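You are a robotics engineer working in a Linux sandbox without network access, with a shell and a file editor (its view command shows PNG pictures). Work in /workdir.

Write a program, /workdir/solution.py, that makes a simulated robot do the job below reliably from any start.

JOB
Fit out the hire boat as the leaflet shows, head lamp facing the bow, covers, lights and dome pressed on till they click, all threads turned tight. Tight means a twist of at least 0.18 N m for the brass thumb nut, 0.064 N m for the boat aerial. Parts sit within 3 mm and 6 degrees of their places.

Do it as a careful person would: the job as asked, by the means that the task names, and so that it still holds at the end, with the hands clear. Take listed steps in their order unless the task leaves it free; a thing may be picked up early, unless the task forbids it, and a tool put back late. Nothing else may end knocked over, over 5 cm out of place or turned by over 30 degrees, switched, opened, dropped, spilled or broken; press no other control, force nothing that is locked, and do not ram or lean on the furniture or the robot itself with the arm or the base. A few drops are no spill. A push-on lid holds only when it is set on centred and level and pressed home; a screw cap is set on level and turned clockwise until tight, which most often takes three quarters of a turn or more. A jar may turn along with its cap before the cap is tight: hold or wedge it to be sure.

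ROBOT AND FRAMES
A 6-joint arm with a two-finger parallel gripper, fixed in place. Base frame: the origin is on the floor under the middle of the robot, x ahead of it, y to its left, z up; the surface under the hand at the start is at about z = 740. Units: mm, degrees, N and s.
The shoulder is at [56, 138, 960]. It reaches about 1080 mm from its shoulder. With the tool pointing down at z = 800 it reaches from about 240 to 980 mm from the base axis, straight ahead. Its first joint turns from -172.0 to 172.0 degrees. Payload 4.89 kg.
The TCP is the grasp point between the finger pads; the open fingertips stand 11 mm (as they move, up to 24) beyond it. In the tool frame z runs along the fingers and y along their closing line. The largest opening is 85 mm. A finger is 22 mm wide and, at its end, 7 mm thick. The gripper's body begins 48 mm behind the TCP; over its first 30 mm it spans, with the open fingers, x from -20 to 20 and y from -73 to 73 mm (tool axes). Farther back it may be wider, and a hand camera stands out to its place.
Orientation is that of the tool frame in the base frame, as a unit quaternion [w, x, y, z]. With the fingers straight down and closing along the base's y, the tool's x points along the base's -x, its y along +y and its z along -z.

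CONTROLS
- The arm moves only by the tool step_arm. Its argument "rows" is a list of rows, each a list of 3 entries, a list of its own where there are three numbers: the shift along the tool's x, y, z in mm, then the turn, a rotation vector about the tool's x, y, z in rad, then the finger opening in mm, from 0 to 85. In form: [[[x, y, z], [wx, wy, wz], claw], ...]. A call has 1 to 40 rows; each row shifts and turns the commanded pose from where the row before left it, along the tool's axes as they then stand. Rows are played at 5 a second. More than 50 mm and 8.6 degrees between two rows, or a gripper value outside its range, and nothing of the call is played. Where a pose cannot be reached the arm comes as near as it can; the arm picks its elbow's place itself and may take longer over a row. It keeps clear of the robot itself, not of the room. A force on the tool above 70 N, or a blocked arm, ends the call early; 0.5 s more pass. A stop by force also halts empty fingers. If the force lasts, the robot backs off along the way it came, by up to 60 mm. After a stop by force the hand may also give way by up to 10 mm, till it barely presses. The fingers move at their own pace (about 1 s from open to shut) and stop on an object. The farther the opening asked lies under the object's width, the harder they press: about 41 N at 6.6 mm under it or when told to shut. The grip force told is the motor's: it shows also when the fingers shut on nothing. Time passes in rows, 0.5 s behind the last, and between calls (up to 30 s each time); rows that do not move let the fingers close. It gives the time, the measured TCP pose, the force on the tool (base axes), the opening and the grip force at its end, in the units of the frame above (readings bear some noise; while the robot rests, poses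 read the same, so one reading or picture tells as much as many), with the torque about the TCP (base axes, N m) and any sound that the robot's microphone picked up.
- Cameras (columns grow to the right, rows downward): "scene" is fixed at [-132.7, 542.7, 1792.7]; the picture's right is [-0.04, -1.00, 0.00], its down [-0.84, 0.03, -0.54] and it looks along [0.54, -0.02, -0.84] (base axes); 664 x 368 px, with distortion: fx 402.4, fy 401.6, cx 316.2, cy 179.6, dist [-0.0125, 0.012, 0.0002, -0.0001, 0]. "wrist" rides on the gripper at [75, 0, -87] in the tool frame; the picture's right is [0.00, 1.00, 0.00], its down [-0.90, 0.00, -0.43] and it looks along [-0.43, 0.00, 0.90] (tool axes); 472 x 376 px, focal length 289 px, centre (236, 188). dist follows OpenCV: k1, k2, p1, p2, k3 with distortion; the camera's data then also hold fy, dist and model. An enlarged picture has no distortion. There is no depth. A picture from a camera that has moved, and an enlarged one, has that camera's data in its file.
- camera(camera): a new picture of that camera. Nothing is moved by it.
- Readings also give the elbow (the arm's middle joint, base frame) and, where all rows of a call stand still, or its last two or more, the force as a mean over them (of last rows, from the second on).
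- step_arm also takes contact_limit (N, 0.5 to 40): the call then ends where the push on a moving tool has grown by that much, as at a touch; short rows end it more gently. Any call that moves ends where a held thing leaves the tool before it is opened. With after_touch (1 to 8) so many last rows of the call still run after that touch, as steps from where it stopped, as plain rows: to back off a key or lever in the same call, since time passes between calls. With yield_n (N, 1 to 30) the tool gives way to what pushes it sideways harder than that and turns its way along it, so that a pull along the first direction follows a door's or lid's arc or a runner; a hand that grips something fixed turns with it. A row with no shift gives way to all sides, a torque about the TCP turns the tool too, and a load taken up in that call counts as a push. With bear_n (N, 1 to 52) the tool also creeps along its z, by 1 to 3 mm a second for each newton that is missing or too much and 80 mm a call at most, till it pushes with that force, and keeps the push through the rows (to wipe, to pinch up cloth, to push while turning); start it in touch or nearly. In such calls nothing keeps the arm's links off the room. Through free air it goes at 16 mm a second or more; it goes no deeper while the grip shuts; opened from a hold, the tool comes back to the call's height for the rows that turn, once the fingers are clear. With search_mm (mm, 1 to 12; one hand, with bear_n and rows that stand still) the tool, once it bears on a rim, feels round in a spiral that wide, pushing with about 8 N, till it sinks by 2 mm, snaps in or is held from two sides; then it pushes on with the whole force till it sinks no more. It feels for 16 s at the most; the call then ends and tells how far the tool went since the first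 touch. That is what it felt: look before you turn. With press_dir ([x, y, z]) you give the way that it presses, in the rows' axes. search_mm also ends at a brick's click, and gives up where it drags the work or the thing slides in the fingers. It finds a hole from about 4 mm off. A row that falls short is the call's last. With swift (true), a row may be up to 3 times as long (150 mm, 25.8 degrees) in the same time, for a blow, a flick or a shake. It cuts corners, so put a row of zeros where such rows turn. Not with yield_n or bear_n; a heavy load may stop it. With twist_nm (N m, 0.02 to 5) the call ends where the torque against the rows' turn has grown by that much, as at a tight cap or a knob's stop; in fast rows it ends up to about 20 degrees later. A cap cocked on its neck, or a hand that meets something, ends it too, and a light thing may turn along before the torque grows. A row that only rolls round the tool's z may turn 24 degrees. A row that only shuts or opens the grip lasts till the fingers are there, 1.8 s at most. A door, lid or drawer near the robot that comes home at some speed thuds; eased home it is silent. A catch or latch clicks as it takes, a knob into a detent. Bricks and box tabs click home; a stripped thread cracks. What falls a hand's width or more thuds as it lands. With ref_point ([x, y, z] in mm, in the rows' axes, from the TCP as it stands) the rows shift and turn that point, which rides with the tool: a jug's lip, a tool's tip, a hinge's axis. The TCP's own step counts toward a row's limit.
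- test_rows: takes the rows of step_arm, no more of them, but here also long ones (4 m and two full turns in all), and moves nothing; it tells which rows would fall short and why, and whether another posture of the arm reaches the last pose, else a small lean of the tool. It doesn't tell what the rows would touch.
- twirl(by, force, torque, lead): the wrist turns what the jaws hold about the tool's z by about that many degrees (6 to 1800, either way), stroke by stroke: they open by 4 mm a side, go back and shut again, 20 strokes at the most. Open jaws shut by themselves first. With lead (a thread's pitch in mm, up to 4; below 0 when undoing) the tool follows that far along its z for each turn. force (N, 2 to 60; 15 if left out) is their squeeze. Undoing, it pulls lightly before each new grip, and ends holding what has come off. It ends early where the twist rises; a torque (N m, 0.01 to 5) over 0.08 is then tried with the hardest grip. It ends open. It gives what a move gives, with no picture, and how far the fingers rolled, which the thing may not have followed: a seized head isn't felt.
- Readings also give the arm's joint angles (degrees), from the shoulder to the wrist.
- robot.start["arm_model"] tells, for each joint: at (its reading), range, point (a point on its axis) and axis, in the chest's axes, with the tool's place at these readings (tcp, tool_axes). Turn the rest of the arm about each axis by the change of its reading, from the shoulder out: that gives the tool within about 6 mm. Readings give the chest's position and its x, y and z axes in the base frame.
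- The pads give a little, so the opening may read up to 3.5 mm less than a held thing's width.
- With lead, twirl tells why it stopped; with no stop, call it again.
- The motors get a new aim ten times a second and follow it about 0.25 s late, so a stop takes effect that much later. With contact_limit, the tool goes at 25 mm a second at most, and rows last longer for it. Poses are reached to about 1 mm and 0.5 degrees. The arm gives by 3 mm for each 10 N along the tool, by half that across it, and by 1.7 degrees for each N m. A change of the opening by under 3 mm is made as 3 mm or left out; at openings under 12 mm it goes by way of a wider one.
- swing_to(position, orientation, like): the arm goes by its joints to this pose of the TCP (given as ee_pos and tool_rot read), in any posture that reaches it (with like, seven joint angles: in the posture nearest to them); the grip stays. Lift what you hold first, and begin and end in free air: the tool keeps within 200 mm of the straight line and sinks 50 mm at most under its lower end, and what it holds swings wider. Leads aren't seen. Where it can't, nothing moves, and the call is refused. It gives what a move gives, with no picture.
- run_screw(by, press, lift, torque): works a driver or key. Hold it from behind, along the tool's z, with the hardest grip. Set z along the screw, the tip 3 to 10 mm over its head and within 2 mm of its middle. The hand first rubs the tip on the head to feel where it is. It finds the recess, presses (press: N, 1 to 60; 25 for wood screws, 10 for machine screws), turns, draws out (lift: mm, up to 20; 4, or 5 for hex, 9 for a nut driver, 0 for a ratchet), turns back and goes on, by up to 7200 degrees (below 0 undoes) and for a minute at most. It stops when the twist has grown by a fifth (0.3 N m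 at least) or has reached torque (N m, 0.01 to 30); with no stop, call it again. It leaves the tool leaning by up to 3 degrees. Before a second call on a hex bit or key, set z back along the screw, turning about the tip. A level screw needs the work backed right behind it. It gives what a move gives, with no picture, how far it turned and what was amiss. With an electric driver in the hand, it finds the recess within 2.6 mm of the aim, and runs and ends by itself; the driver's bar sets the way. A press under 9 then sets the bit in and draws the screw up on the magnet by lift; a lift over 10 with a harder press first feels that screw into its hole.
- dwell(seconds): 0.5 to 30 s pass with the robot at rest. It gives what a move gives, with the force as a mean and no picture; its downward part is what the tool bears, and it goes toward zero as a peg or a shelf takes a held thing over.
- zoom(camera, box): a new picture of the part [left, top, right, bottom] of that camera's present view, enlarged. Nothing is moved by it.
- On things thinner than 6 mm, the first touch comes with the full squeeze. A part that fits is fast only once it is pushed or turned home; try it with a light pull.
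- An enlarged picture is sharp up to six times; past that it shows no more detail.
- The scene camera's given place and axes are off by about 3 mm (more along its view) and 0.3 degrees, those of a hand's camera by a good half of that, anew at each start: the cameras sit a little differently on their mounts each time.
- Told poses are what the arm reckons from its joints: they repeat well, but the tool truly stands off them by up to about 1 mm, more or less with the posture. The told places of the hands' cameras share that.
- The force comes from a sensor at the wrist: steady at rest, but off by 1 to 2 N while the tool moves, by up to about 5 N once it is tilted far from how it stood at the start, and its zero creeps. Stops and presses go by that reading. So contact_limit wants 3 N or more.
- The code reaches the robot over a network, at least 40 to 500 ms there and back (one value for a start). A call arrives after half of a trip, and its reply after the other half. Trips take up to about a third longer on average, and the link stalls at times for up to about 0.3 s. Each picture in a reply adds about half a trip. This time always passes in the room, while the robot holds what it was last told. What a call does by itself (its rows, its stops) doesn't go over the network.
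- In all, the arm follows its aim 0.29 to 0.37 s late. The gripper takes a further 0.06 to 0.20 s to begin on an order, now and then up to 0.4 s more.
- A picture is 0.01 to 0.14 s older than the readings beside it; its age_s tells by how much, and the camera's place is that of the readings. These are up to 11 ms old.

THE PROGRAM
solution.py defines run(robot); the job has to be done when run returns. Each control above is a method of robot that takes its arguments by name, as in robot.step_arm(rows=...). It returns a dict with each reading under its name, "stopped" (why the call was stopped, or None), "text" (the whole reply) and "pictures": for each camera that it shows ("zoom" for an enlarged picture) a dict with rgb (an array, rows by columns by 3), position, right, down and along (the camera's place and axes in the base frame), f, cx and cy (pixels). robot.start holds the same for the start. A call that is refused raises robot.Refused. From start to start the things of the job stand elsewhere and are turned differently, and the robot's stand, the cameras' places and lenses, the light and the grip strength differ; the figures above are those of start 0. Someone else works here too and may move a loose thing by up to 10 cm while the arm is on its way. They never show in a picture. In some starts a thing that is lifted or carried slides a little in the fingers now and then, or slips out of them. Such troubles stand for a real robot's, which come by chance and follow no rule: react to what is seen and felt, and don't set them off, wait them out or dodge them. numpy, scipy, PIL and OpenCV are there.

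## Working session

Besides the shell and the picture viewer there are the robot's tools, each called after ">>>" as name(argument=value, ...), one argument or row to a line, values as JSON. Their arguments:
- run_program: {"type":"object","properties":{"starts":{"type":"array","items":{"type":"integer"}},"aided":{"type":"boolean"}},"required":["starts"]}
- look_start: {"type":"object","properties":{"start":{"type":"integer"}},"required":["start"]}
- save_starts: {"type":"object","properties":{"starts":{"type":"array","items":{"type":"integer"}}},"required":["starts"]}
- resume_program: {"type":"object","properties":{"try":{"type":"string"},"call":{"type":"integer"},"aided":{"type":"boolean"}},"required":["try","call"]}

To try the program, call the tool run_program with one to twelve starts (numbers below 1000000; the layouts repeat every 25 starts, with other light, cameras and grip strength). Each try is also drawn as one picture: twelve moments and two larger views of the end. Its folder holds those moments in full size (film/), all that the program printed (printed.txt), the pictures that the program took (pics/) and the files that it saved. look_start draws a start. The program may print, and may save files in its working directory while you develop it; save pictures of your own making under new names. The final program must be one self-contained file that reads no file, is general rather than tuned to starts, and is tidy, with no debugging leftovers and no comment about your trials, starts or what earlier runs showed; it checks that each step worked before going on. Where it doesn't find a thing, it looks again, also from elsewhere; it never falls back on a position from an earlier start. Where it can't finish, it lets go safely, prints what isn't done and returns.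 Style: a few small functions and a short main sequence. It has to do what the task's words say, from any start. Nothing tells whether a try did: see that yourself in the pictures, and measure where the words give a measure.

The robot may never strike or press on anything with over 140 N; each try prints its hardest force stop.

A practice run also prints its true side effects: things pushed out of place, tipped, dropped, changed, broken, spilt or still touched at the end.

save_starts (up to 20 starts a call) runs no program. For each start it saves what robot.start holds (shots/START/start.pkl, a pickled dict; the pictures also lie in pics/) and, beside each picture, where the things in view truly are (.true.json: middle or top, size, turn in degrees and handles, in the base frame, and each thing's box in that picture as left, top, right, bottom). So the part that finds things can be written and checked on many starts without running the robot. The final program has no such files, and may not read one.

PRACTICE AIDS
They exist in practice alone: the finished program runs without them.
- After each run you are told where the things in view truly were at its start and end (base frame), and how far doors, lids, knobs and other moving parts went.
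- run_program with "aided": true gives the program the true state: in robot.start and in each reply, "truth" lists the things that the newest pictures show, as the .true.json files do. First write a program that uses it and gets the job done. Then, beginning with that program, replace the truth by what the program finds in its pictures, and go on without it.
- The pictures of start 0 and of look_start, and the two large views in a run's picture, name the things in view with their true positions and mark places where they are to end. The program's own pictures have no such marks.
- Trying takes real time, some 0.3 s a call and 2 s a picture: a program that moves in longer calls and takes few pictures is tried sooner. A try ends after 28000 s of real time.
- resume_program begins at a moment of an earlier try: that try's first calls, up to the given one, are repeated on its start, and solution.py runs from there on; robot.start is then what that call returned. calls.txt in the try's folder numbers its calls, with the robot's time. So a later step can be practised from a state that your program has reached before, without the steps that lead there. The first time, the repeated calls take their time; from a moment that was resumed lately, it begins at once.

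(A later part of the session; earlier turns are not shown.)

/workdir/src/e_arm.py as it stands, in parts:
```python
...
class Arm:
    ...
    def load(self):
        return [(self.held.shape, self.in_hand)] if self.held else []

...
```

```bash
cd /workdir && cat src/f_world.py src/g_plan.py
```

```text
# ---------------------------------------------------------------- finding things

STAND = Shape([lathe(60, 0, (120, 700), (120, 1000), sides=12)], spacing=12)
WALL = Shape([box(0, 30, 1600, 60, 0, 700)], spacing=30)
TOPPLED = [turn("y", 90), turn("y", -90), turn("x", 90), turn("x", 180)]


class Thing:
    """A part: loose at a pose (None while that isn't known), or mounted at a seat in the hull's frame."""

    def __init__(self, kind):
        self.kind, self.shape = kind, kind.bulk
        self.pose = self.seat = self.last_seen = None

    def lose(self):
        if self.pose is not None:
            self.pose, self.last_seen = None, self.pose[:3, 3]


class World:
    """Where everything on the bench is believed to be."""

    def __init__(self):
        self.hull = self.card = self.area = None
        self.things, self.ground = [Thing(step.kind) for step in STEPS], []

    def loose(self):
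        return [thing for thing in self.things if thing.pose is not None]

    def missing(self, held=None):
        return [thing for thing in self.things if thing.pose is None and thing.seat is None and thing is not held]

    def bodies(self, ignore=()):
        bodies = [(STAND, np.eye(4))]
        if self.hull is not None and BOAT not in ignore:
            bodies.append((HULL, self.hull))
        if self.card is not None and CARD not in ignore:
            behind = moved(inv(self.area) @ self.card, (0, 215, 0))[1]
            bodies += [(LEAFLET, self.card), (WALL, self.area @ shift(0, behind, 0))]
        return bodies + [(thing.shape, thing.pose if thing.seat is None else self.hull @ thing.seat) for thing in self.things
                         if thing not in ignore and (thing.pose is not None or thing.seat is not None)]


def level(T, z):
    return shift(*T[:2, 3], z) @ turn("z", heading(T[:, 0]))


def best_match(kind, views, area, size, others, least):
    """The pose of a large thing that one of the pictures shows clearly, or None."""
    matches = [match(kind, T, [view], others) for view in views
               for T in guesses(kind, np.eye(4), view, area, size, uncovered(view, area[2, 3] + 1, others), 4)]
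    return max([(least, None), *matches], key=lambda match: match[0])[1]


def overviews(arm):
    """Pictures of the whole bench: from the scene camera, then from both with the arm swung about at its height."""
    start = arm.joints
    for swing in (0, -30, 30, -60, 60):
        arm.follow([arm_frames(q)[2] for q in joint_path([arm.joints, start + (swing, 0, 0, 0, 0, 0)])])
        yield [arm.look(), View(arm.robot.camera(camera="scene")["pictures"]["scene"])]


def find_boat(arm, world):
    """Find the hull and the leaflet; the bench's frame has x along the hull and y away from the robot."""
    for views in overviews(arm):
        if world.hull is None:
            world.hull = best_match(BOAT, views[::-1], shift(0, 0, BENCH + DECK), (2200, 2200), (), 0.45)
        if world.hull is not None:
            world.area = level(world.hull, BENCH) @ turn("z", 180 * (world.hull[:2, 1] @ world.hull[:2, 3] < 0))
            world.card = best_match(CARD, views, world.area, (1400, 900), world.bodies(), 0.33)
        if world.card is not None:
            return
    raise Trouble("the hull or the leaflet can't be seen")


def calibrate(arm, world):
    """Learn how the hand's camera sits, from the hull seen under three rolls of the wrist."""
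    above = shift(*world.hull[:3, 3] + (0, 0, 185)) @ turn("z", heading(world.hull[:, 3])) @ DOWN
    q, views = joints_for(above), []
    if q is None:
        raise Trouble("the hull is out of reach")
    for q[5] in (-120, 0, 120):
        travel(arm, world, arm_frames(q)[2])
        views.append(arm.look())
    hull = settle(BOAT, world.hull, views, (), (25, 15, 10))
    x = fit(HULL_TOP, views, lambda x, view: view.camera @ inv(nudge(x[6:])) @ inv(view.camera) @ hull @ nudge(x[:6]),
            (10, 10, 1, 0.2, 0.2, 3, 2, 2, 2, 0.3, 0.3, 0.3), (8, 5, 3, 2))
    world.hull, arm.correction = hull @ nudge(x[:6]), nudge(x[6:])


def spot(world, views, held=None, toppled=False):
    """Give poses to those of the missing things that the pictures show."""
    missing, others, matches = world.missing(held), world.bodies(), []
    planes = [(world.area, (1440, 800))] + [(level(world.hull, BENCH + DECK), (450, 210))] * toppled
    for view, (area, size) in itertools.product(views, planes):
        free = uncovered(view, area[2, 3] + 2, others)
        for kind, count in collections.Counter(thing.kind for thing in missing).items():
            for rotation in [np.eye(4), *TOPPLED] if toppled else [kind.rest]:
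                for T in guesses(kind, kind.resting(rotation), view, area, size, free, count + 2):
                    score, T = match(kind, T, [view], others)
                    if score > 0.25:
                        matches.append((*match(kind, T, views, others), kind))
    for _, T, kind in sorted(matches, key=lambda match: -match[0]):
        thing, others = next((thing for thing in world.missing(held) if thing.kind is kind), None), world.bodies()
        if thing and min(gap(kind.shape, T, *body) for body in others) > -3 and likeness(kind, T, views, others)[0] > 0.33:
            thing.pose = T
            world.ground.append(moved(T, kind.shape.corners)[:, :2])
    if 0 < len(world.missing(held)) < len(missing):
        spot(world, views, held, toppled)


def review(world, view, held=None):
    """Follow the things in the picture that have been moved."""
    for thing in world.loose():
        score, share = likeness(thing.kind, thing.pose, [view], world.bodies([thing]))
        if share > 0.6 and score < 0.2:
            thing.lose()
    if world.missing(held):
        spot(world, [view], held)


def look_at(arm, world, target, distance, lean=0):
    """A picture of that place, or none where the camera can't get to see it."""
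    try:
        go_look(arm, world, target, distance, lean)
    except Trouble:
        return []
    return [arm.look()]


def survey(arm, world):
    places = ((0, 190), (400, 130), (400, -130), (0, -190), (-400, -130), (-400, 130))
    views = [view for u, v in places for view in look_at(arm, world, moved(world.area, (u, v, 10)), 480)]
    world.card = settle(CARD, world.card, views, world.bodies([CARD]), (25, 15, 8, 4))
    spot(world, views)


def search(arm, world, kinds):
    """Look for things that have just gone missing and for those of the kinds: near at first, then everywhere."""
    def wanted():
        return [thing for thing in world.missing() if thing.last_seen is not None or thing.kind in kinds]
    places = [(thing.last_seen, distance, lean) for distance, lean in ((400, 0), (320, 30))
              for thing in wanted() if thing.last_seen is not None]
    places += [(moved(world.area, (u, v, 10)), 400, 0) for v, sign in ((-190, 1), (190, -1), (0, 1))
               for u in np.linspace(-520, 520, 5) * sign if u or v]
    for place in places:
        for view in look_at(arm, world, *place) if wanted() else ():
            review(world, view)
            if any(thing.last_seen is not None for thing in world.missing()):
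                spot(world, [view], toppled=True)
    for thing in world.missing():
        thing.last_seen = None
# ---------------------------------------------------------------- choosing grips

STAND_OFF = 100
MOST_LEAN = 62

# tool is the hand's pose in the thing's frame once the pads lie flat on it, entry its pose before they close.
Grip = collections.namedtuple("Grip", "cost tool entry width tilt")


@functools.lru_cache(None)
def grips(kind):
    """The ways to hold such a thing."""
    found = []
    for rank, (side, point, width) in enumerate(kind.holds):
        for bearing, tilt, depth in itertools.product(range(side, 360, 180 if kind.period else 15),
                                                      range(-135, 136, 15), (13, 10, 7, 4, 0)):
            tool = turn("z", bearing) @ shift(*point) @ turn("y", tilt) @ DOWN @ shift(0, 0, depth - fingertip(width))
            found.append(Grip(13 - depth + 2 * rank, tool, tool, width, abs(tilt)))
    return found


def skewed(thing, grip):
    """That grip with the hand turned off square, so that the thing has to give way as the fingers close."""
    pads, upright = shift(0, 0, fingertip(grip.width) - 6), thing.pose[2, 2] > 0.9
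    tool = thing.pose @ grip.tool
    limit = 0 if upright and not thing.kind.period else 90 if thing.shape.radius < 25 else 30
    turns = [(yaw, about(moved(tool @ pads, (0, 0, 0)), turn("z", yaw)) @ tool) for yaw in range(-limit, limit + 1, 15)]
    turns += [(2 * roll, tool @ pads @ turn("x", roll) @ inv(pads)) for roll in (-21, -14, -7, 7, 14, 21)]
    return [grip._replace(cost=grip.cost + abs(angle) / 2, entry=inv(thing.pose) @ T) for angle, T in turns]


def span(kind, grip):
    """The opening at which the pads first touch the thing."""
    if grip.width < 5 or np.allclose(grip.entry, grip.tool):
        return grip.width + 0.4 * norm(between(grip.tool, grip.entry)[3:])
    points = moved(inv(grip.entry), np.r_[kind.shape.sparse, kind.skin])
    return 2 * abs(within(points, (-13, -60, -60), (13, 60, fingertip(grip.width) + 2))[:, 1]).max(initial=grip.width / 2)


def crowding(world, tools, opening, load=(), ignore=()):
    """A cost that grows as the robot comes near things at these tool poses, endless where it can't be there."""
    nearest = FAR
    for tool in tools:
        q = joints_for(tool)
        nearest = -FAR if q is None else min(nearest, clearance(world, q, opening, load, ignore))
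        if nearest < 1.5:
            return math.inf
    return max(0, 5 - nearest) ** 2 + max(0, 10 - nearest) / 5


def cheapest(options, extra):
    """Of (cost, option) pairs the one that costs least with its extra cost added."""
    best = math.inf, None
    for cost, option in sorted(options, key=lambda pair: pair[0]):
        if cost + 2 > best[0]:
            break
        cost += extra(option)
        if cost < best[0]:
            best = cost, option
    return best


def lean(tool):
    return math.degrees(math.acos(np.clip(-tool[2, 2], -1, 1)))


def slant(tool):
    """The cost of holding the hand at that lean."""
    return lean(tool) / 3 + lean(tool) ** 2 / 100


def square(tool):
    """Whether the fingers come from above and close along a level line."""
    return lean(tool) < MOST_LEAN and abs(tool[2, 1]) < 0.15


def backed(tool, *distances):
    return [tool @ shift(0, 0, -distance) for distance in distances]


def lifted(tool, *heights):
    return [shift(0, 0, height) @ tool for height in heights]


def released(width):
    return min(85, max(width + 8, 14))


def placing(world, thing, in_hand, width, targets, hover):
    """The cost and the best of the (cost, pose) targets for setting down a thing that is held so."""
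    def extra(target):
        tool = target @ inv(in_hand)
        cost = crowding(world, backed(tool, 0, 20, 50, 80), released(width), ignore=[thing])
        if cost < math.inf:
            cost = max(cost, crowding(world, [tool], width, ignore=[thing]),
                       crowding(world, lifted(tool, hover), width, [(thing.shape, in_hand)], [thing]))
        return cost
    options = []
    for cost, target in targets:
        q = joints_for(target @ inv(in_hand)) if lean(target @ inv(in_hand)) < MOST_LEAN else None
        if q is not None:
            options.append((cost + slant(target @ inv(in_hand)) / 2 + abs(q[5]) / 60, target))
    return cheapest(options, extra)


def opening_for(world, thing, grip):
    """The cost and the opening with which the hand can come in for that grip."""
    tool = thing.pose @ grip.entry
    closed = crowding(world, lifted(tool, 0, 20), grip.width, ignore=[thing])
    options = [(cost, min(85, max(14, span(thing.kind, grip) + play)))
               for cost, play in ((0, 20), (2, 12), (4, 7)) if closed < math.inf]
    return cheapest(options, lambda opening: max(closed, crowding(world, backed(tool, 0, 20, 50, STAND_OFF), opening)))


def choose_grip(arm, world, thing, choices, targets, hover):
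    """The best of the grips by which the thing can be taken and set down at one of the targets, or None."""
    options, placings = [], {}
    for grip in choices:
        q = joints_for(thing.pose @ grip.entry)
        if q is not None:
            options.append((grip.cost + slant(thing.pose @ grip.entry) + abs(q[5] - arm.joints[5]) / 50, grip))

    def extra(grip):
        key = (grip.tool if thing.kind.period else grip.tool[2]).round(1).tobytes()
        cost = opening_for(world, thing, grip)[0] if placings.get(key, 0) < math.inf else math.inf
        if cost < math.inf and key not in placings:
            placings[key] = placing(world, thing, inv(grip.tool), grip.width, targets, hover)[0]
        return cost + placings.get(key, 0)
    return cheapest(options, extra)[1]


def seats(world, step):
    """The poses in which the step's part may be mounted."""
    period = 360 if step.kind is LAMP else step.kind.period or 15
    return [(0, world.hull @ shift(*step.seat) @ turn("z", yaw)) for yaw in range(0, 360, period)]


def handy(world, thing, T):
    """Whether the thing has room at that pose and can be taken again: from above, or slanting to be stood up."""
    if min(gap(thing.shape, T, *body) for body in world.bodies([thing])) < 14:
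        return False
    tilt = 0 if T[2, 2] > 0.9 else 45 if T[2, 2] > -0.9 else 135
    choices = [grip for grip in grips(thing.kind) if grip.tilt == tilt and square(T @ grip.tool)]
    return any(crowding(world, backed(T @ grip.tool, 0, 40, STAND_OFF), grip.width + 16, ignore=[thing]) < 4
               for grip in choices[4::5][::len(choices) // 30 + 1])


def parking(world, thing, near, rotation):
    """Handy (cost, pose) targets on the bench, among the places where things are known to have stood."""
    outlines = [moved(T, shape.corners)[:, :2] for shape, T in ((HULL, world.hull), (LEAFLET, world.card))]
    ground = ConvexHull(np.vstack([*outlines, *world.ground])).equations
    rest, targets = thing.kind.resting(pose(rotation[:3, :3])), []
    places = np.r_[near[:2], BENCH] + np.array([(x, y, 0) for x in range(-600, 601, 30) for y in range(-600, 601, 30)])
    reach = norm(places[:, :2] - (60, 0), axis=1)
    places = places[((places[:, :2] @ ground[:, :2].T + ground[:, 2]).max(1) < -5) & (reach > 330) & (reach < 850)]
    for place in sorted(places, key=lambda place: norm(place - near)):
        if len(targets) < 40 and min(shape.distance(moved(inv(T), [place + (0, 0, 30)])) for shape, T in world.bodies([thing])) >= FAR:
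            poses = [(norm(place[:2] - near[:2]) / 30 + abs(yaw) / 60, shift(*place) @ turn("z", yaw) @ rest) for yaw in range(-180, 180, 30)]
            if thing.kind.period == 0 and rest[2, 2] > 0.9:
                targets += poses * handy(world, thing, poses[0][1])
            else:
                targets += [(cost, T) for cost, T in poses if handy(world, thing, T)]
    return targets


def plan(arm, world, step):
    """A part for the step, a grip, and the rotation to park it with (None where it can go straight to its seat)."""
    things = [thing for thing in world.loose() if thing.kind is step.kind]
    for thing in things:
        choices = [grip for grip in grips(step.kind) if grip.tilt <= (0 if step.twist else 15) and square(thing.pose @ grip.tool)]
        grip = choose_grip(arm, world, thing, choices, seats(world, step), step.entry + 25)
        if grip:
            return thing, grip, None
    for thing in things:
        choices = [grip for grip in grips(step.kind) if square(thing.pose @ grip.tool)]
        righting = [] if thing.pose[2, 2] > 0.9 else [np.eye(4)] if thing.pose[2, 2] > -0.9 else TOPPLED[:2]
        for rotation in [*righting, thing.pose]:
            options = [option for grip in choices for option in skewed(thing, grip)] if rotation is thing.pose else choices
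            grip = choose_grip(arm, world, thing, options, parking(world, thing, thing.pose[:3, 3], rotation), 30)
            if grip:
                return thing, grip, rotation
    raise Trouble("there is no way to take it" if things else "it can't be found")
```

```bash
cd /workdir && cat src/h_work.py dbg.py mk.sh lg.sh lib.py ed.py mfit.py build.sh
```

```text
# ---------------------------------------------------------------- handling

SLIDES = [(0, 6, 0), (0, 12, 0), (6, 2, 0), (-6, 2, 0), (0, 3, 10), (0, 3, -10)]


def sighting(arm, kind, T):
    """An enlarged picture of a thing that is expected at that pose."""
    return arm.look(moved(T, kind.shape.middle), kind.shape.radius * 1.15 + 8)


def confirm(arm, world, thing):
    """Check from here that the thing and its neighbours are where they were seen, and sharpen its pose."""
    missing = world.missing()
    review(world, arm.look())
    if any(other not in missing for other in world.missing()):
        raise Trouble("something has been moved")
    score, thing.pose = match(thing.kind, thing.pose, [sighting(arm, thing.kind, thing.pose)], world.bodies([thing]))
    if score < 0.3:
        thing.lose()
        raise Trouble("it isn't where it was seen")


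def pick(arm, world, thing, grip):
    """Take the thing by that grip and lift it."""
    planned, arm.opening = thing.pose, opening_for(world, thing, grip)[1]
    travel(arm, world, *backed(planned @ grip.entry, STAND_OFF))
    confirm(arm, world, thing)
    above, tool, opening = arm.tool, thing.pose @ grip.entry, opening_for(world, thing, grip)[1]
    if opening is None or abs(between(above @ shift(0, 0, STAND_OFF), tool)).max() > 20:
        raise Trouble("it lies otherwise than planned for")
    arm.opening = opening
    clear = min(STAND_OFF, fingertip(opening) + 12 - moved(inv(grip.entry), thing.shape.corners)[:, 2].min())
    if arm.follow(backed(tool, clear), pace=25) or arm.follow([tool], pace=4, contact_limit=5):
        arm.follow([*backed(arm.tool, clear), above], pace=25)
        raise Trouble("the fingers met something")
    arm.follow([tool])
    arm.grip(0)
    if not max(grip.width - 4.5, 1) < arm.width < span(thing.kind, grip) + 3:
        arm.grip(opening)
        arm.follow([above], pace=25)
        raise Trouble("the fingers did not close on it")
    arm.held, arm.hold, arm.in_hand = thing, grip, inv(grip.tool)
    thing.lose()
    arm.follow([[T for T in lifted(arm.tool, 0, 10, 20, 40, 60) if joints_for(T, 3) is not None][-1]], pace=10)
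    view = gauge(arm, [] if np.allclose(grip.entry, grip.tool) else [inv(grip.entry)])
    if thing.kind is LAMP:
        face_lamp(arm, view)


def gauge(arm, also=()):
    """Measure in a picture how the thing sits in the fingers; it may also sit in one of the given poses."""
    shape, pads = arm.held.kind.shape, shift(0, 0, fingertip(arm.width) - 8)
    view, roll = sighting(arm, arm.held.kind, arm.tool @ arm.in_hand), 0.02 if arm.hold.width > 5 else 2

    def fitted(start, pitch, handicap):
        def place(x, _=None):
            return view.tool @ pads @ nudge(x) @ inv(pads) @ start
        T = place(fit(shape, [view], place, (4, 0.5, 3, roll, pitch, 0.02), (4, 3, 2, 1.5, 1)))
        return support(shape, T, view) - handicap, inv(view.tool) @ T
    fits = [(0.3, arm.in_hand), *(fitted(start, pitch, pitch / 150) for start in (arm.in_hand, *also) for pitch in (0.01, 5))]
    if max(score for score, _ in fits) < 0.75:
        fits += [fitted(pads @ nudge((x, 0, z, 0, pitch, 0)) @ inv(pads) @ arm.in_hand, 5, 0.1) for x, z, pitch in SLIDES]
    arm.in_hand = max(fits, key=lambda pair: pair[0])[1]
    return view


def face_lamp(arm, view):
    """Tell the held lamp's front from its back by whether the camera sees the lenses."""
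    turned_to_camera = moved(inv(view.tool @ arm.in_hand), view.eye)[0] > 0
    if not turned_to_camera:
        arm.in_hand = arm.in_hand @ turn("z", 180)
    if support(LENSES, view.tool @ arm.in_hand, view) < 0.4:
        arm.in_hand = arm.in_hand @ turn("z", 180)


def relocate(arm, world):
    """Fit the hull anew to a picture from here, which takes out the arm's own errors."""
    view, hull = arm.look(), level(world.hull, BENCH + DECK)
    view.margin, others = 2.5, world.bodies([BOAT]) + [(shape, view.tool @ T) for shape, T in arm.load()]
    x = fit(HULL_TOP, [view], lambda x, _: hull @ nudge(x), (1, 1, 0.3, 0.05, 0.05, 0.4), (4, 3, 2, 1.5), others)
    world.hull = hull @ nudge(x)
    if support(HULL_TOP, world.hull, view, others) < 0.4:
        raise Trouble("the hull isn't where it was seen")


def let_go(arm):
    arm.held = None
    arm.grip(released(arm.hold.width))


def withdraw(arm):
    arm.follow(backed(arm.tool, 25), pace=10)
    arm.follow(backed(arm.tool, 55))


def bring(arm, world, targets, hover):
    """Carry the held thing to that height over the best of the targets, and return that target."""
    for in_hand in (arm.in_hand, inv(arm.hold.tool)):
        target = placing(world, arm.held, in_hand, arm.hold.width, targets, hover)[1]
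        if target is not None and abs(between(in_hand, arm.in_hand)).max() < 5:
            travel(arm, world, *lifted(target @ inv(arm.in_hand), hover))
            return target
    raise Trouble("it can't be set down as it is held")


def park(arm, world, rotation):
    """Set the held thing down on the bench, turned like that."""
    thing = arm.held
    target = bring(arm, world, parking(world, thing, thing.last_seen, rotation), 30)
    gauge(arm)
    tool = target @ inv(arm.in_hand)
    arm.follow(lifted(tool, 6), pace=10)
    arm.follow(lifted(tool, -4), pace=1, contact_limit=3)
    thing.pose = target
    let_go(arm)
    withdraw(arm)


def align(arm, world, seat, height):
    """Bring the held part to that height over its seat; returns the tool's pose with the part seated."""
    for _ in range(4):
        gauge(arm)
        relocate(arm, world)
        tool = world.hull @ seat @ inv(arm.in_hand)
        error = between(arm.tool @ arm.in_hand, shift(0, 0, height) @ world.hull @ seat)
        arm.follow(lifted(tool, height), pace=10)
        if norm(error[:2]) < 0.6 and abs(error[2]) < 3 and norm(error[3:]) < 0.8:
            break
    return tool


def lower(arm, tool, slack):
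    """Whether the tool gets down to within slack of that pose, feeling for the way in where the part bears early."""
    arm.follow(lifted(tool, -3), pace=3, contact_limit=5)
    for _ in range(2):
        if arm.tool[2, 3] > tool[2, 3] + slack:
            arm.bear(10, search_mm=3.5)
            arm.bear(1)
            arm.follow(lifted(arm.tool, tool[2, 3] - 3 - arm.tool[2, 3]), pace=2, contact_limit=5)
    return arm.tool[2, 3] < tool[2, 3] + slack


def upright_at(arm, point):
    """The tool's pose at that point with the fingers straight down, headed as they are now."""
    return shift(*point) @ turn("z", heading(arm.tool[:, 1]) - 90) @ DOWN


def press(arm, forces):
    """Push ever harder till a click is heard, then ease off."""
    for force in forces:
        if not arm.clicked:
            arm.bear(force)
    arm.bear(1)


def click(arm, world, thing):
    """Press the part home: while it is held, then if need be with the fingertips on its top."""
    press(arm, (16, 24, 32))
    let_go(arm)
    withdraw(arm)
    tool = upright_at(arm, moved(world.hull @ thing.seat, (0, 0, thing.shape.high[2] + fingertip(0))))
    for _ in range(2):
        if not arm.clicked:
            arm.grip(0)
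            arm.follow(lifted(tool, 12), pace=20)
            arm.follow(lifted(tool, -4), pace=2, contact_limit=5)
            press(arm, (30, 42, 52, 52))
            withdraw(arm)
            relocate(arm, world)
    if not arm.clicked:
        raise Trouble("no click was heard")


def tighten(arm, twist):
    """Turn the part, from straight above its axis, till the twist rises at once on a further try."""
    axis = moved(arm.tool @ arm.in_hand, (0, 0, inv(arm.in_hand)[2, 3]))
    let_go(arm)
    arm.follow([upright_at(arm, axis)], pace=2)
    for _ in range(8):
        reply = arm.robot.twirl(by=1080, force=20, torque=1.5 * twist, lead=0.8)
        tight = "twist" in (arm.note(reply) or "") and float(re.search(r"rolled: (\S+)", reply["text"])[1]) < 60
        if tight:
            break
    let_go(arm)
    withdraw(arm)
    if not tight:
        raise Trouble("it doesn't get tight")


def mount(arm, world, step):
    """Put the held part on its seat and fix it there."""
    thing, hover = arm.held, step.entry + 25
    seat = inv(world.hull) @ bring(arm, world, seats(world, step), hover)
    for _ in range(3):
        tool, arm.clicked = align(arm, world, seat, step.entry + 6), False
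        if lower(arm, tool, 7.5 if step.twist else 4.5 if step.click else 3):
            break
        arm.follow(lifted(arm.tool, tool[2, 3] + hover - arm.tool[2, 3]), pace=8)
    else:
        raise Trouble("it doesn't go in")
    thing.seat = seat
    if step.twist:
        tighten(arm, step.twist)
    elif step.click:
        click(arm, world, thing)
    else:
        let_go(arm)
        withdraw(arm)


def do_step(arm, world, step):
    """Find the step's part, set it down within easy reach if need be, and mount it."""
    for _ in range(10):
        try:
            if arm.held:
                park(arm, world, arm.tool @ arm.in_hand)
            search(arm, world, [step.kind])
            thing, grip, rotation = plan(arm, world, step)
            pick(arm, world, thing, grip)
            if rotation is None:
                return mount(arm, world, step)
            park(arm, world, rotation)
        except Trouble as trouble:
            print(f"{step.kind.name}: {trouble}")
            if sum(thing.seat is not None for thing in world.things) > STEPS.index(step):
                raise
    raise Trouble("too many tries")


def run(robot):
    arm, world = Arm(robot), World()
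    find_boat(arm, world)
    calibrate(arm, world)
    survey(arm, world)
    search(arm, world, [step.kind for step in STEPS])
    for step in STEPS:
        do_step(arm, world, step)
# development only: logging, overlays, checkpoints
import pickle,time,traceback,os
np.set_printoptions(precision=1,suppress=True,linewidth=200)
LOG=open('log.txt','w',buffering=1);N=[0];T0=time.time();CUR={}
def log(*a): print(f'[{N[0]}]',*a,file=LOG)
STD=('clock','ee_pos','tool_rot','contact_force','torque:','gripper_','joint','elbow','chest')
class Spy:
    def __init__(s,r): s.r=r;s.start=r.start;s.Refused=r.Refused
    def __getattr__(s,n):
        def f(**k):
            N[0]+=1;rep=getattr(s.r,n)(**k);CUR['clock']=rep.get('clock') or CUR.get('clock')
            if n in('camera','zoom'): return rep
            if n=='twirl' and 'keys' not in CUR: CUR['keys']=1;print(list(rep))
            CUR['w']=(CUR.get('w',[])+[rep['gripper_width']])[-3:]
            o={a:b for a,b in k.items() if a!='rows'};ex=[l for l in rep['text'].split('\n') if not l.startswith(STD+('mean force',)) and l.strip()]
            if 'press_dir' in o: del o['press_dir']
            if (o and n!='dwell' and (rep['stopped'] or list(o)!=['contact_limit'] or CUR.get('tool') is not None)) or ex or rep['stopped']:
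                z=f"dz={rep['ee_pos'][2]-CUR['tool'][2,3]:.1f}" if CUR.get('tool') is not None else ''
                log('   ',n,o,z,'F',rep['contact_force'],'M',rep['torque'],'w',rep['gripper_width'],'|',rep['stopped'] and rep['stopped'].replace('the force on the tool changed by as much as was asked; the commanded pose now lies on the row','CONTACT@').split('@')[0],'|',' / '.join(l for l in ex if not (rep['stopped'] and rep['stopped'] in l))[:400])
            return rep
        return f
def overlay(name,v,items):
    im=np.ascontiguousarray(v.rgb[...,::-1]).astype(np.uint8)
    for sh,T,oth in items:
        for a in v.edges(sh,T,oth,700)[1].round().astype(int): im[a[1],a[0]]=(255,255,0)
    os.makedirs('ov',exist_ok=True);cv2.imwrite(f'ov/{N[0]:04d}_{name}.png',im)
def keep(name,v,*a):
    os.makedirs('dat',exist_ok=True);p=dict(rgb=v.rgb.astype(np.uint8),position=v.told[:3,3],right=v.told[:3,0],down=v.told[:3,1],along=v.told[:3,2],f=v.focal,cx=v.centre[0]+.5,cy=v.centre[1]+.5)
    pickle.dump((p,inv(v.told)@v.camera,*a),open(f'dat/{N[0]:04d}_{name}.pkl','wb'))
def wrapf(name,after=None,before=None):
    f=globals()[name]
    def g(*a,**k):
        b=before(*a,**k) if before else None
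        try: r=f(*a,**k)
        except Trouble as e:
            if name!='do_step' and not hasattr(e,'x'): e.x=1;log(' !!',name,e,'w',CUR.get('w'))
            raise
        if after: after(r,b,*a,**k)
        return r
    globals()[name]=g
_look=Arm.look
def look(s,*a,**k): CUR['view']=_look(s,*a,**k);return CUR['view']
Arm.look=look
def a_gauge(r,b,arm,*also):
    v=CUR['view'];k=arm.held.kind;P=shift(0,0,fingertip(arm.width)-8);d=between(P,arm.in_hand@inv(b)@P);su=support(k.shape,v.tool@arm.in_hand,v)
    if also or abs(d).max()>.8 or su<.6: log('  gauge'+'*'*len(also),d,f'sup {su:.2f} w {arm.width}')
    overlay('hand',v,[(k.shape,v.tool@arm.in_hand,())]);keep('hand',v,k.name,b,arm.in_hand,arm.width,bool(also))
wrapf('gauge',a_gauge,lambda arm,*a:arm.in_hand)
def a_lamp(r,b,arm,v): log('  lamp',[round(support(LENSES,v.tool@b@turn('z',a),v),2) for a in (0,180)],'lens dir',arm.in_hand[0,0].round());overlay('lens',v,[(LENSES,v.tool@arm.in_hand,())])
wrapf('face_lamp',a_lamp,lambda arm,v:arm.in_hand)
def a_mount(r,b,arm,world,step):
    T=world.hull@b.seat;v=sighting(arm,b.kind,T);o=world.bodies([b]);x=fit(b.kind.shape,[v],lambda x,_:shift(*x)@T,(3,3,3),(3,2,1.5,1),o)
    log('  seated',x,'like %.2f %.2f'%(likeness(b.kind,T,[v],o)[0],likeness(b.kind,shift(*x)@T,[v],o)[0]));overlay('seat',v,[(b.kind.shape,shift(*x)@T,o)]);keep('seat',v,b.kind.name,T)
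wrapf('mount',a_mount,lambda arm,*a:arm.held)
def a_search(r,b,arm,world,k):
    if N[0]>b: log('  searched',N[0]-b,'calls; missing',[t.kind.name for t in world.missing()])
wrapf('search',a_search,lambda *a:N[0])
def a_rel(r,b,arm,world,*a):
    v=CUR['view'];o=world.bodies([BOAT])+[(s,v.tool@T) for s,T in arm.load()]
    d=between(b,world.hull);su=support(HULL_TOP,world.hull,v,o)
    if abs(d).max()>.6 or su<.65: log('  hull',d,f'sup {su:.2f}')
    keep('hull',v,world.hull);overlay('hull',v,[(HULL_TOP,world.hull,o)])
wrapf('relocate',a_rel,lambda arm,world,*a:world.hull)
def a_conf(r,b,arm,world,t):
    v=CUR['view'];log('  confirm',between(b,t.pose),f'like {likeness(t.kind,t.pose,[v],world.bodies([t]))[0]:.2f}');overlay('see',v,[(t.kind.shape,t.pose,())]);keep('see',v,t.kind.name,t.pose)
wrapf('confirm',a_conf,lambda arm,world,t:t.pose)
def a_plan(r,b,arm,world,step):
    t,g,rot=r;CUR['tool']=None;log(f'{t.kind.name} at',t.pose[:3,3],'mount' if rot is None else 'haul' if rot is t.pose else 'right',f'tilt {g.tilt} cost {g.cost} skew {norm(between(g.tool,g.entry)[3:]):.0f} clock {CUR.get("clock")} real {time.time()-T0:.0f}')
wrapf('plan',a_plan)
wrapf('lower',None,lambda arm,tool,*a:CUR.update(tool=tool))
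wrapf('survey',lambda r,b,arm,world:log('survey missing',[t.kind.name for t in world.missing()]))
wrapf('pick');wrapf('park')
def save(arm,world,step):
    os.makedirs('ck',exist_ok=True);i=STEPS.index(step)
    pickle.dump((arm.correction,arm.opening,world.hull,world.card,world.area,world.ground,[(t.pose,t.seat,t.last_seen) for t in world.things]),open(f'ck/{i}.pkl','wb'));log('== step',i,'begins after call',N[0])
wrapf('do_step',None,save)
_run=run
def run(robot):
    robot=Spy(robot)
    try:
        if RESUME:
            N[0]=RESUME[2]
            arm,world=Arm(robot),World()
            arm.correction,arm.opening,world.hull,world.card,world.area,world.ground,P=pickle.load(open(f'/workdir/runs/{RESUME[0]}/ck/{RESUME[1]}.pkl','rb'))
            for t,p in zip(world.things,P): t.pose,t.seat,t.last_seen=p
            for step in STEPS[RESUME[1]:]: do_step(arm,world,step)
        else:
            del STEPS_END[:]
            _run(robot)
    except Exception: log(''.join(l for l in traceback.format_exc().splitlines(True) if '^^' not in l and 'in g' not in l and 'r=f(' not in l)[-700:]);print('EXC')
    log('end clock',CUR.get('clock'),'real',time.time()-T0)
STEPS_END=[]
_do=do_step
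def do_step(arm,world,step):
    if STEPS.index(step) in ONLY:
        try: return _do(arm,world,step)
        except Trouble as e:
            if arm.held: raise
            log('GAVE UP',e)
#!/bin/bash
# mk.sh [only] [try step]: development build
cd /workdir; L=${1:-range(19)}; R=None
if [ -n "$2" ]; then C=$(grep "== step $3 begins" runs/$2/log.txt | sed 's/.*call //'); R="('$2',$3,$C)"; echo "resume $2 call $C"; fi
echo "RESUME=$R;ONLY=$L" > tmp/cfg.py; ./build.sh dbg.py tmp/cfg.py
#!/bin/bash
# lg.sh run from to: compact log between calls
awk -v a=$2 -v b=$3 '{n=substr($1,2,length($1)-2)+0; if(n>=a&&n<=b)print}' runs/$1/log.txt | grep -v "== step" | sed -e "s/step_arm //; s/'//g; s/; the commanded pose is now the measured one//; s/| None |/|/; s/stopped in row/row/; s/ M \[[^]]*\]//; s/  */ /g; s/contact_limit/cl/; s/the tool went since the first touch/went/; s/it sank and bears again, or is held from two sides/SANK/;s/the twist at the wrist rose to the torque asked for/TWIST/; s/, force: 20//; s/, lead: 0.8//" | cut -c1-170
# offline access to the sources
import os;os.environ["OMP_NUM_THREADS"]=os.environ["OPENBLAS_NUM_THREADS"]="1"
import glob,pickle,json,time,sys
for _f in ['/workdir/src/head.py']+sorted(glob.glob('/workdir/src/[a-z]_*.py')): exec(compile(open(_f).read(),_f,'exec'))
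from mont import mont
np.set_printoptions(precision=2,suppress=True,linewidth=170)
def survey(s): return pickle.load(open(glob.glob(f'/workdir/runs/00[78]_start{s}/views.pkl')[0],'rb'))
def start(s): return pickle.load(open(f'/workdir/shots/{s}/start.pkl','rb'))
def truth(s): return json.load(open(f'/workdir/shots/{s}/pics/000_scene.true.json'))['things']
def loadpic(f):
    d=json.load(open(f[:-4]+'.json'));d={k:(np.array(v) if isinstance(v,list) else v) for k,v in d.items()}
    d['rgb']=cv2.imread(f)[...,::-1].copy();return d
def bgr(v,sc=1): return cv2.resize(np.ascontiguousarray(v.rgb[...,::-1]).astype(np.uint8),None,fx=sc,fy=sc,interpolation=cv2.INTER_CUBIC)
def draw(im,v,shape,T,sc=1,col=(255,255,0),others=()):
    u=v.edges(shape,T,others,2000)[1]
    for a in ((u+.5)*sc-.5).round().astype(int):
        if 0<=a[0]<im.shape[1] and 0<=a[1]<im.shape[0]: im[a[1],a[0]]=col
    return im
def world_of(s,upto=0):
    w=World();w.hull,w.card,w.area,P=pickle.load(open(f'/workdir/tmp/det{s}.pkl','rb'))
    for i,(t,T) in enumerate(zip(w.things,P)):
        if T is not None: w.ground.append(moved(T,t.shape.corners)[:,:2])
        if i<upto: t.seat=shift(*STEPS[i].seat)
        else: t.pose=T
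    return w
def why(w,tool,opening,ignore=()):
    q=joints_for(tool)
    if q is None: return 'reach'
    f,wr,tool=arm_frames(q);names={id(k.bulk):k.name for k in globals().values() if isinstance(k,Kind)};names.update({id(HULL):'hull',id(LEAFLET):'leaflet',id(WALL):'wall',id(STAND):'stand'})
    B=[(f'hand{i}',Shape([so.corners],spacing=5),tool) for i,so in enumerate(hand(round(opening)).solids)]+[('wrist',WRIST,wr),('fore',FOREARM,f)]
    r=[(moved(T,sh.corners)[:,2].min()-BENCH,n,'bench') for n,sh,T in B]+[(gap(sh,T,*b),n,names[id(b[0])]) for n,sh,T in B for b in w.bodies(ignore)]
    return ' '.join(f'{n}-{m}:{d:.1f}' for d,n,m in sorted(r)[:3])
def sub(f,a,b,n=1):
    f=f if '.' in f else __import__('glob').glob(f'/workdir/src/{f}_*.py')[0]
    s=open(f).read();assert a in s,(f,a);open(f,'w').write(s.replace(a,b) if n==0 else s.replace(a,b,n))
def cut(f,a,b,new):
    f=f if '.' in f else __import__('glob').glob(f'/workdir/src/{f}_*.py')[0]
    s=open(f).read();i=s.index(a);j=len(s) if b is None else s.index(b,i+1);open(f,'w').write(s[:i]+new+s[j:])
# joint fit of model dimensions to saved 'see' and first 'hand' pictures
from lib import *
from scipy.spatial import cKDTree
def L(g,n,sides=36): return lathe(0,0,*[(getattr(g,f'r{i}'),getattr(g,f'z{i}')) for i in n],sides=sides)
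def lens(g,y,r,x0,x1): return moved(shift(0,y,g.lz)@turn('y',90),lathe(0,0,(r,x0),(r,x1),sides=24))
J={
'head lamp':(dict(l=29,w=42,h=31),lambda g:([box(0,0,g.l,g.w,0,g.h)],[]),'l w h'),
'motor cover':(dict(r0=23,z0=0,r1=23,z1=38.5,r2=21.5,z2=40),lambda g:([L(g,range(3))],[]),'r0 r1 z1 r2'),
'aerial':(dict(r0=12,z0=0,r1=12,z1=16,r2=8.9,z2=20.5,r3=8.9,z3=70.5,r4=4,z4=81,r5=4,z5=146,r6=5,z6=155),lambda g:([L(g,range(3),24),L(g,(2,3,4),24),L(g,(4,5),16),lathe(0,0,(g.r6,g.z5),(g.r6,g.z6-2),(g.r6-2,g.z6),sides=16)],[]),'r0 r1 z1 r2 z2 r3 z3 z4 z5 r6'),
'hopper':(dict(l=130,w=50,l0=121,w0=43,h=54.5,t=2.9),lambda g:([np.r_[rect(0,0,g.l0,g.w0,0),rect(0,0,g.l,g.w,g.h)]],[rect(0,0,g.l-2*g.t,g.w-2*g.t,g.h)]),'l w h t'),
'thumb nut':(dict(r=14.5,h=17,h0=4,ri=3.25),lambda g:([lathe(0,0,(g.r,g.h0),(g.r,g.h))],[ring(0,0,g.ri,g.h)]),'r h0 ri'),
'dome':(dict(r0=18,z0=0,r1=18,z1=8,r2=16,z2=14,r3=11,z3=20,r4=4,z4=23),lambda g:([L(g,range(5))],[]),'r0 r1 r2 r3 r4'),
'light':(dict(r0=11.5,z0=0,r1=11.5,z1=19,r2=10.2,z2=24.5,r3=7,z3=28,r4=3,z4=29),lambda g:([L(g,range(5),24)],[]),'r0 r1 r2 r3'),
'cowl':(dict(a=-145,b=155,c=134,w=54,w1=54,h=32,h0=9,s=85,ri=4.1,px=-126,pr=4.6,ph=42),lambda g:([np.r_[box((g.a+g.b)/2,0,g.b-g.a,g.w,0,g.h0),rect((g.a+g.c)/2,0,g.c-g.a,g.w1,g.h)],peg(g.px,0,g.pr,g.h-1,g.ph,1.3)],[ring(s,0,g.ri,g.h) for s in (g.s,-g.s)]),'a b c w1 h ri px'),
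}
name=sys.argv[1];x,sh,free=J[name];free=free.split();obs=[]
for a in sys.argv[2:]:
    if '=' in a: k,v=a.split('=');x[k]=float(v)
    elif a.startswith('+'): free=a[1:].split(',')
    else:
        for f in sorted(glob.glob(f'runs/{a}/dat/*_[sh][ea][en]*.pkl')):
            d=pickle.load(open(f,'rb'))
            if name not in d[2]: continue
            if 'see' in f: obs.append([View(d[0],d[1]),d[3],np.zeros(3),'see',f])
            elif d[6] and norm(between(d[3],d[4]))<7:
                v=View(d[0],d[1],[(hand(round(d[5])),np.eye(4))]);obs.append([v,v.tool@d[3],np.zeros(3),'hand',f])
def T_of(o,p): 
    c=o[1][:3,3];return shift(p[0],p[1],0)@about(c,turn('z',p[2]))@o[1]
def mk(x): return Shape(*sh(type('o',(),x)),1)
def samples(o,S,p):
    _,u,n,sc=o[0].edges(S,T_of(o,p),(),3000);return u,n,sc
for R,fr in ((3,[]),(2,[]),(1.5,free),(1,free),(.7,free),(.5,free),(.5,free)):
    S=mk(x);Ss=[mk({**x,k:x[k]+.05}) for k in fr];H=np.eye(len(fr)+3*len(obs))*3;g=np.zeros(len(H));res=[]
    for i,o in enumerate(obs):
        u,n,sc=samples(o,S,o[2]);span=max(2,R/np.median(sc));off,st=o[0].steps(u,n,span)
        k=(st*np.exp(-.5*(off/span*1.5)**2)).argmax(1);s=st[np.arange(len(k)),k];r=off[k];w=s*(s>.15)/(1+(r/span*2.5)**2)*min(1,300/len(u))
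        Jm=np.zeros((len(u),len(H)))
        def d(S2,p):
            u2,n2,_=samples(o,S2,p);j=cKDTree(u2).query(u)[1];v=((u2[j]-u)*n2[j]).sum(1)*np.sign((n2[j]*n).sum(1))/.05;v[(abs((n2[j]*n).sum(1))<.95)|(abs(v)>1.6/sc*(1+S.radius/50))]=0;return v
        for j,S2 in enumerate(Ss): Jm[:,j]=d(S2,o[2])
        for j in range(3): Jm[:,len(fr)+3*i+j]=d(S,o[2]+np.eye(3)[j]*.05)
        H+=Jm.T@(Jm*w[:,None]);g+=Jm.T@(w*r);res.append((w*abs(r)*sc).sum()/w.sum())
    dx=np.linalg.solve(H,g)
    for j,k in enumerate(fr): x[k]+=dx[j]
    for i,o in enumerate(obs): o[2]=o[2]+dx[len(fr)+3*i:][:3]
sd=np.sqrt(np.diag(inv(H)))
print(name,len(obs),' '.join(f'{k}={x[k]:.2f}'+'?'*int(s>.15) for k,s in zip(free,sd)),'res',np.array(res))
S=mk(x);sel=obs[::max(1,len(obs)//4)][:4] if len(obs)<5 else obs[:2]+obs[-2:]
ims=[]
for o in sel:
    im=draw(bgr(o[0],2),o[0],S,T_of(o,o[2]),2);u=o[0].project(moved(T_of(o,o[2]),S.corners))*2;a=np.clip(u.min(0)-20,0,None).astype(int);b=(u.max(0)+20).astype(int)
    im=im[a[1]:b[1],a[0]:b[0]];k=min(380/im.shape[0],380/im.shape[1]);ims.append(cv2.resize(im,None,fx=k,fy=k,interpolation=cv2.INTER_AREA if k<1 else cv2.INTER_CUBIC))
mont(ims,f'tmp/fit_{name.split()[-1]}.png',4)
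#!/bin/bash
# build.sh extra...: solution.py from the sources plus extra files
cd /workdir; python3 - "$@" <<'P'
import sys,glob
fs=sorted(glob.glob('src/[a-z]_*.py'))+sys.argv[1:]
open('solution.py','w').write(open('src/head.py').read()+'\n\n'.join(open(f).read() for f in fs))
P
python3 -c "import ast;ast.parse(open('/workdir/solution.py').read())"
```

```bash
cd /workdir && ls runs && ls runs/013_start1 && grep -n "== step 1[678]" runs/013_start*/log.txt && C=$(grep "== step 16" runs/013_start1/log.txt | sed 's/.*call //') && ./lg.sh 013_start1 $C $((C+70)) | head -50; nproc; free -g
```

```text
002_start1
003_start0
004_start0
005_start0
006_start0
007_start1
007_start3
008_start0
008_start10
008_start11
008_start2
008_start4
008_start5
008_start6
008_start7
008_start8
008_start9
009_start0
010_start0
011_start0
012_start0
013_start1
013_start2
013_start3
013_start4
013_start5
013_start6
calls.txt
ck
dat
film
film.png
log.txt
ov
pics
printed.txt
solution.py
runs/013_start1/log.txt:152:[579] == step 16 begins after call 579
runs/013_start2/log.txt:159:[508] == step 16 begins after call 508
runs/013_start3/log.txt:322:[662] == step 16 begins after call 662
runs/013_start4/log.txt:177:[597] == step 16 begins after call 597
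runs/013_start5/log.txt:174:[611] == step 16 begins after call 611
runs/013_start6/log.txt:170:[706] == step 16 begins after call 706
runs/013_start6/log.txt:214:[772] == step 17 begins after call 772
[579] seated [-0.6 -0.4 0.6] like 0.45 0.91
[579] green light at [858.1 275.6 751.4] haul tilt 90 cost 6.0 skew 0 clock 1453.1 real 2381
[583] confirm [ 0. 0.6 -0.7 2.7 0. -0. ] like 0.60
[590] gauge* [ 1.4 -0.3 -1.4 0. -0. 0. ] sup 0.88 w 22.8
[595] {cl: 3} F [0.0, 0.0, 1.7] w 22.8 | row 8: CONTACT | 
[598] green light at [858.9 289.9 751.4] right tilt 60 cost 13 skew 0 clock 1492.9 real 2433
[602] confirm [ 0. -2.6 -1.5 -0.3 0. 0. ] like 0.70
[609] gauge* [-0.5 -0.2 1.2 -0. 0. -0. ] sup 0.93 w 22.4
[614] {cl: 3} F [1.3, -0.2, 2.2] w 22.4 | row 11: CONTACT | 
[617] green light at [856.3 291.4 740. ] mount tilt 0 cost 3 skew 0 clock 1530.1 real 2476
[621] confirm [-2.2 -1. 0. 0. 0. 0. ] like 0.64
[628] gauge* [ 1.2 -0.3 -2.8 0. -0. 0. ] sup 0.93 w 22.8
[632] hull [ 0.8 0.4 0.2 -0. -0. -0.2] sup 0.58
[636] hull [ 0.3 -0.2 -0. -0. -0. -0.1] sup 0.57
[640] hull [-0.1 0.1 0. -0. -0. -0.1] sup 0.59
[644] hull [ 0.3 0.1 0. -0. -0. -0. ] sup 0.60
[646] {cl: 5} dz=12.6 F [0.6, 0.2, 1.4] w 22.8 | row 4: CONTACT | 
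[647] {bear_n: 10, search_mm: 3.5} dz=7.5 F [0.8, 0.5, 1.3] w 22.8 | row 5: SANK | went: [-0.9, -0.5, -5.2]
[648] {bear_n: 1} dz=7.9 F [0.4, 0.2, 1.3] w 22.8 | 
[649] {cl: 5} dz=7.9 F [0.6, 0.1, 1.9] w 22.8 | row 4: CONTACT | 
2
               total        used        free      shared  buff/cache   available
Mem:               3           0           2           0           0           3
Swap:              0           0           0
```

```bash
cd /workdir && python3 -c "
import json
d=json.load(open('shots/1/pics/000_scene.true.json'))
print([k for k in d])
for t in d['things']: print({k:v for k,v in t.items() if k!='box'})
" | cut -c1-260; ls shots; ls tmp | head -100 | tr '\n' ' '
```

```text
['time_s', 'things']
{'name': 'hire boat hull', 'centre': [591.0, 383.0, 827.0], 'size': [450.0, 210.0, 174.0], 'yaw': -43.0, 'tilt': 0, 'foot_top_z': [740.0, 914.0]}
{'name': 'boat power pack', 'centre': [773.0, 84.0, 763.0], 'size': [70.0, 36.0, 46.0], 'yaw': 77.0, 'tilt': 0, 'foot_top_z': [740.0, 786.0]}
{'name': 'boat power pack', 'centre': [869.0, -64.0, 763.0], 'size': [70.0, 36.0, 46.0], 'yaw': 166.0, 'tilt': 0, 'foot_top_z': [740.0, 786.0]}
{'name': 'radio receiver', 'centre': [1059.0, 233.0, 760.0], 'size': [36.0, 26.0, 40.0], 'yaw': 101.0, 'tilt': 0, 'foot_top_z': [740.0, 780.0]}
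{'name': 'speed controller', 'centre': [841.0, 168.0, 760.0], 'size': [26.0, 36.0, 41.0], 'yaw': 150.0, 'tilt': 0, 'foot_top_z': [740.0, 781.0]}
{'name': 'drive motor', 'centre': [545.0, 638.0, 764.0], 'size': [28.0, 28.0, 48.0], 'yaw': 161.0, 'tilt': 0, 'foot_top_z': [740.0, 788.0]}
{'name': 'drive motor', 'centre': [164.0, 690.0, 764.0], 'size': [28.0, 28.0, 48.0], 'yaw': 28.0, 'tilt': 0, 'foot_top_z': [740.0, 788.0]}
{'name': 'bait hopper', 'centre': [374.0, 596.0, 767.0], 'size': [130.0, 50.0, 55.0], 'yaw': -135.0, 'tilt': 0, 'foot_top_z': [740.0, 795.0]}
{'name': 'bait hopper', 'centre': [416.0, 812.0, 767.0], 'size': [130.0, 50.0, 55.0], 'yaw': 148.0, 'tilt': 0, 'foot_top_z': [740.0, 795.0]}
{'name': 'boat cowl', 'centre': [373.0, 368.0, 761.0], 'size': [300.0, 54.0, 42.0], 'yaw': -43.0, 'tilt': 0, 'foot_top_z': [740.0, 782.0]}
{'name': 'boat handle', 'centre': [551.0, 156.0, 761.0], 'size': [196.0, 24.0, 42.0], 'yaw': -17.0, 'tilt': 0, 'foot_top_z': [740.0, 782.0]}
{'name': 'motor cover', 'centre': [111.0, 612.0, 760.0], 'size': [46.0, 46.0, 40.0], 'yaw': -10.0, 'tilt': 0, 'foot_top_z': [740.0, 780.0]}
{'name': 'motor cover', 'centre': [216.0, 595.0, 760.0], 'size': [46.0, 46.0, 40.0], 'yaw': 125.0, 'tilt': 0, 'foot_top_z': [740.0, 780.0]}
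{'name': 'brass thumb nut', 'centre': [925.0, 240.0, 748.0], 'size': [30.0, 30.0, 17.0], 'yaw': 123.0, 'tilt': 0, 'foot_top_z': [740.0, 757.0]}
{'name': 'brass thumb nut', 'centre': [877.0, 127.0, 748.0], 'size': [30.0, 30.0, 17.0], 'yaw': 134.0, 'tilt': 0, 'foot_top_z': [740.0, 757.0]}
{'name': 'red side light', 'centre': [767.0, 463.0, 751.0], 'size': [23.0, 23.0, 29.0], 'yaw': -57.0, 'tilt': 90, 'foot_top_z': [740.0, 763.0]}
0
1
10
11
2
3
4
5
6
7
8
9
a.png b.png cal.pkl cfg.py cols.pkl d0.png d1.png d10.png d11.png d2.png d3.png d4.png d5.png d6.png d7.png d8.png d9.png det0.pkl det1.pkl det10.pkl det11.pkl det2.pkl det3.pkl det4.pkl det5.pkl det6.pkl det7.pkl det8.pkl det9.pkl fit_aerial.png fit_cover.png fit_hopper.png fit_lamp.png hull.pkl hull2.pkl m.png o1.txt o2.txt poses.pkl 
```

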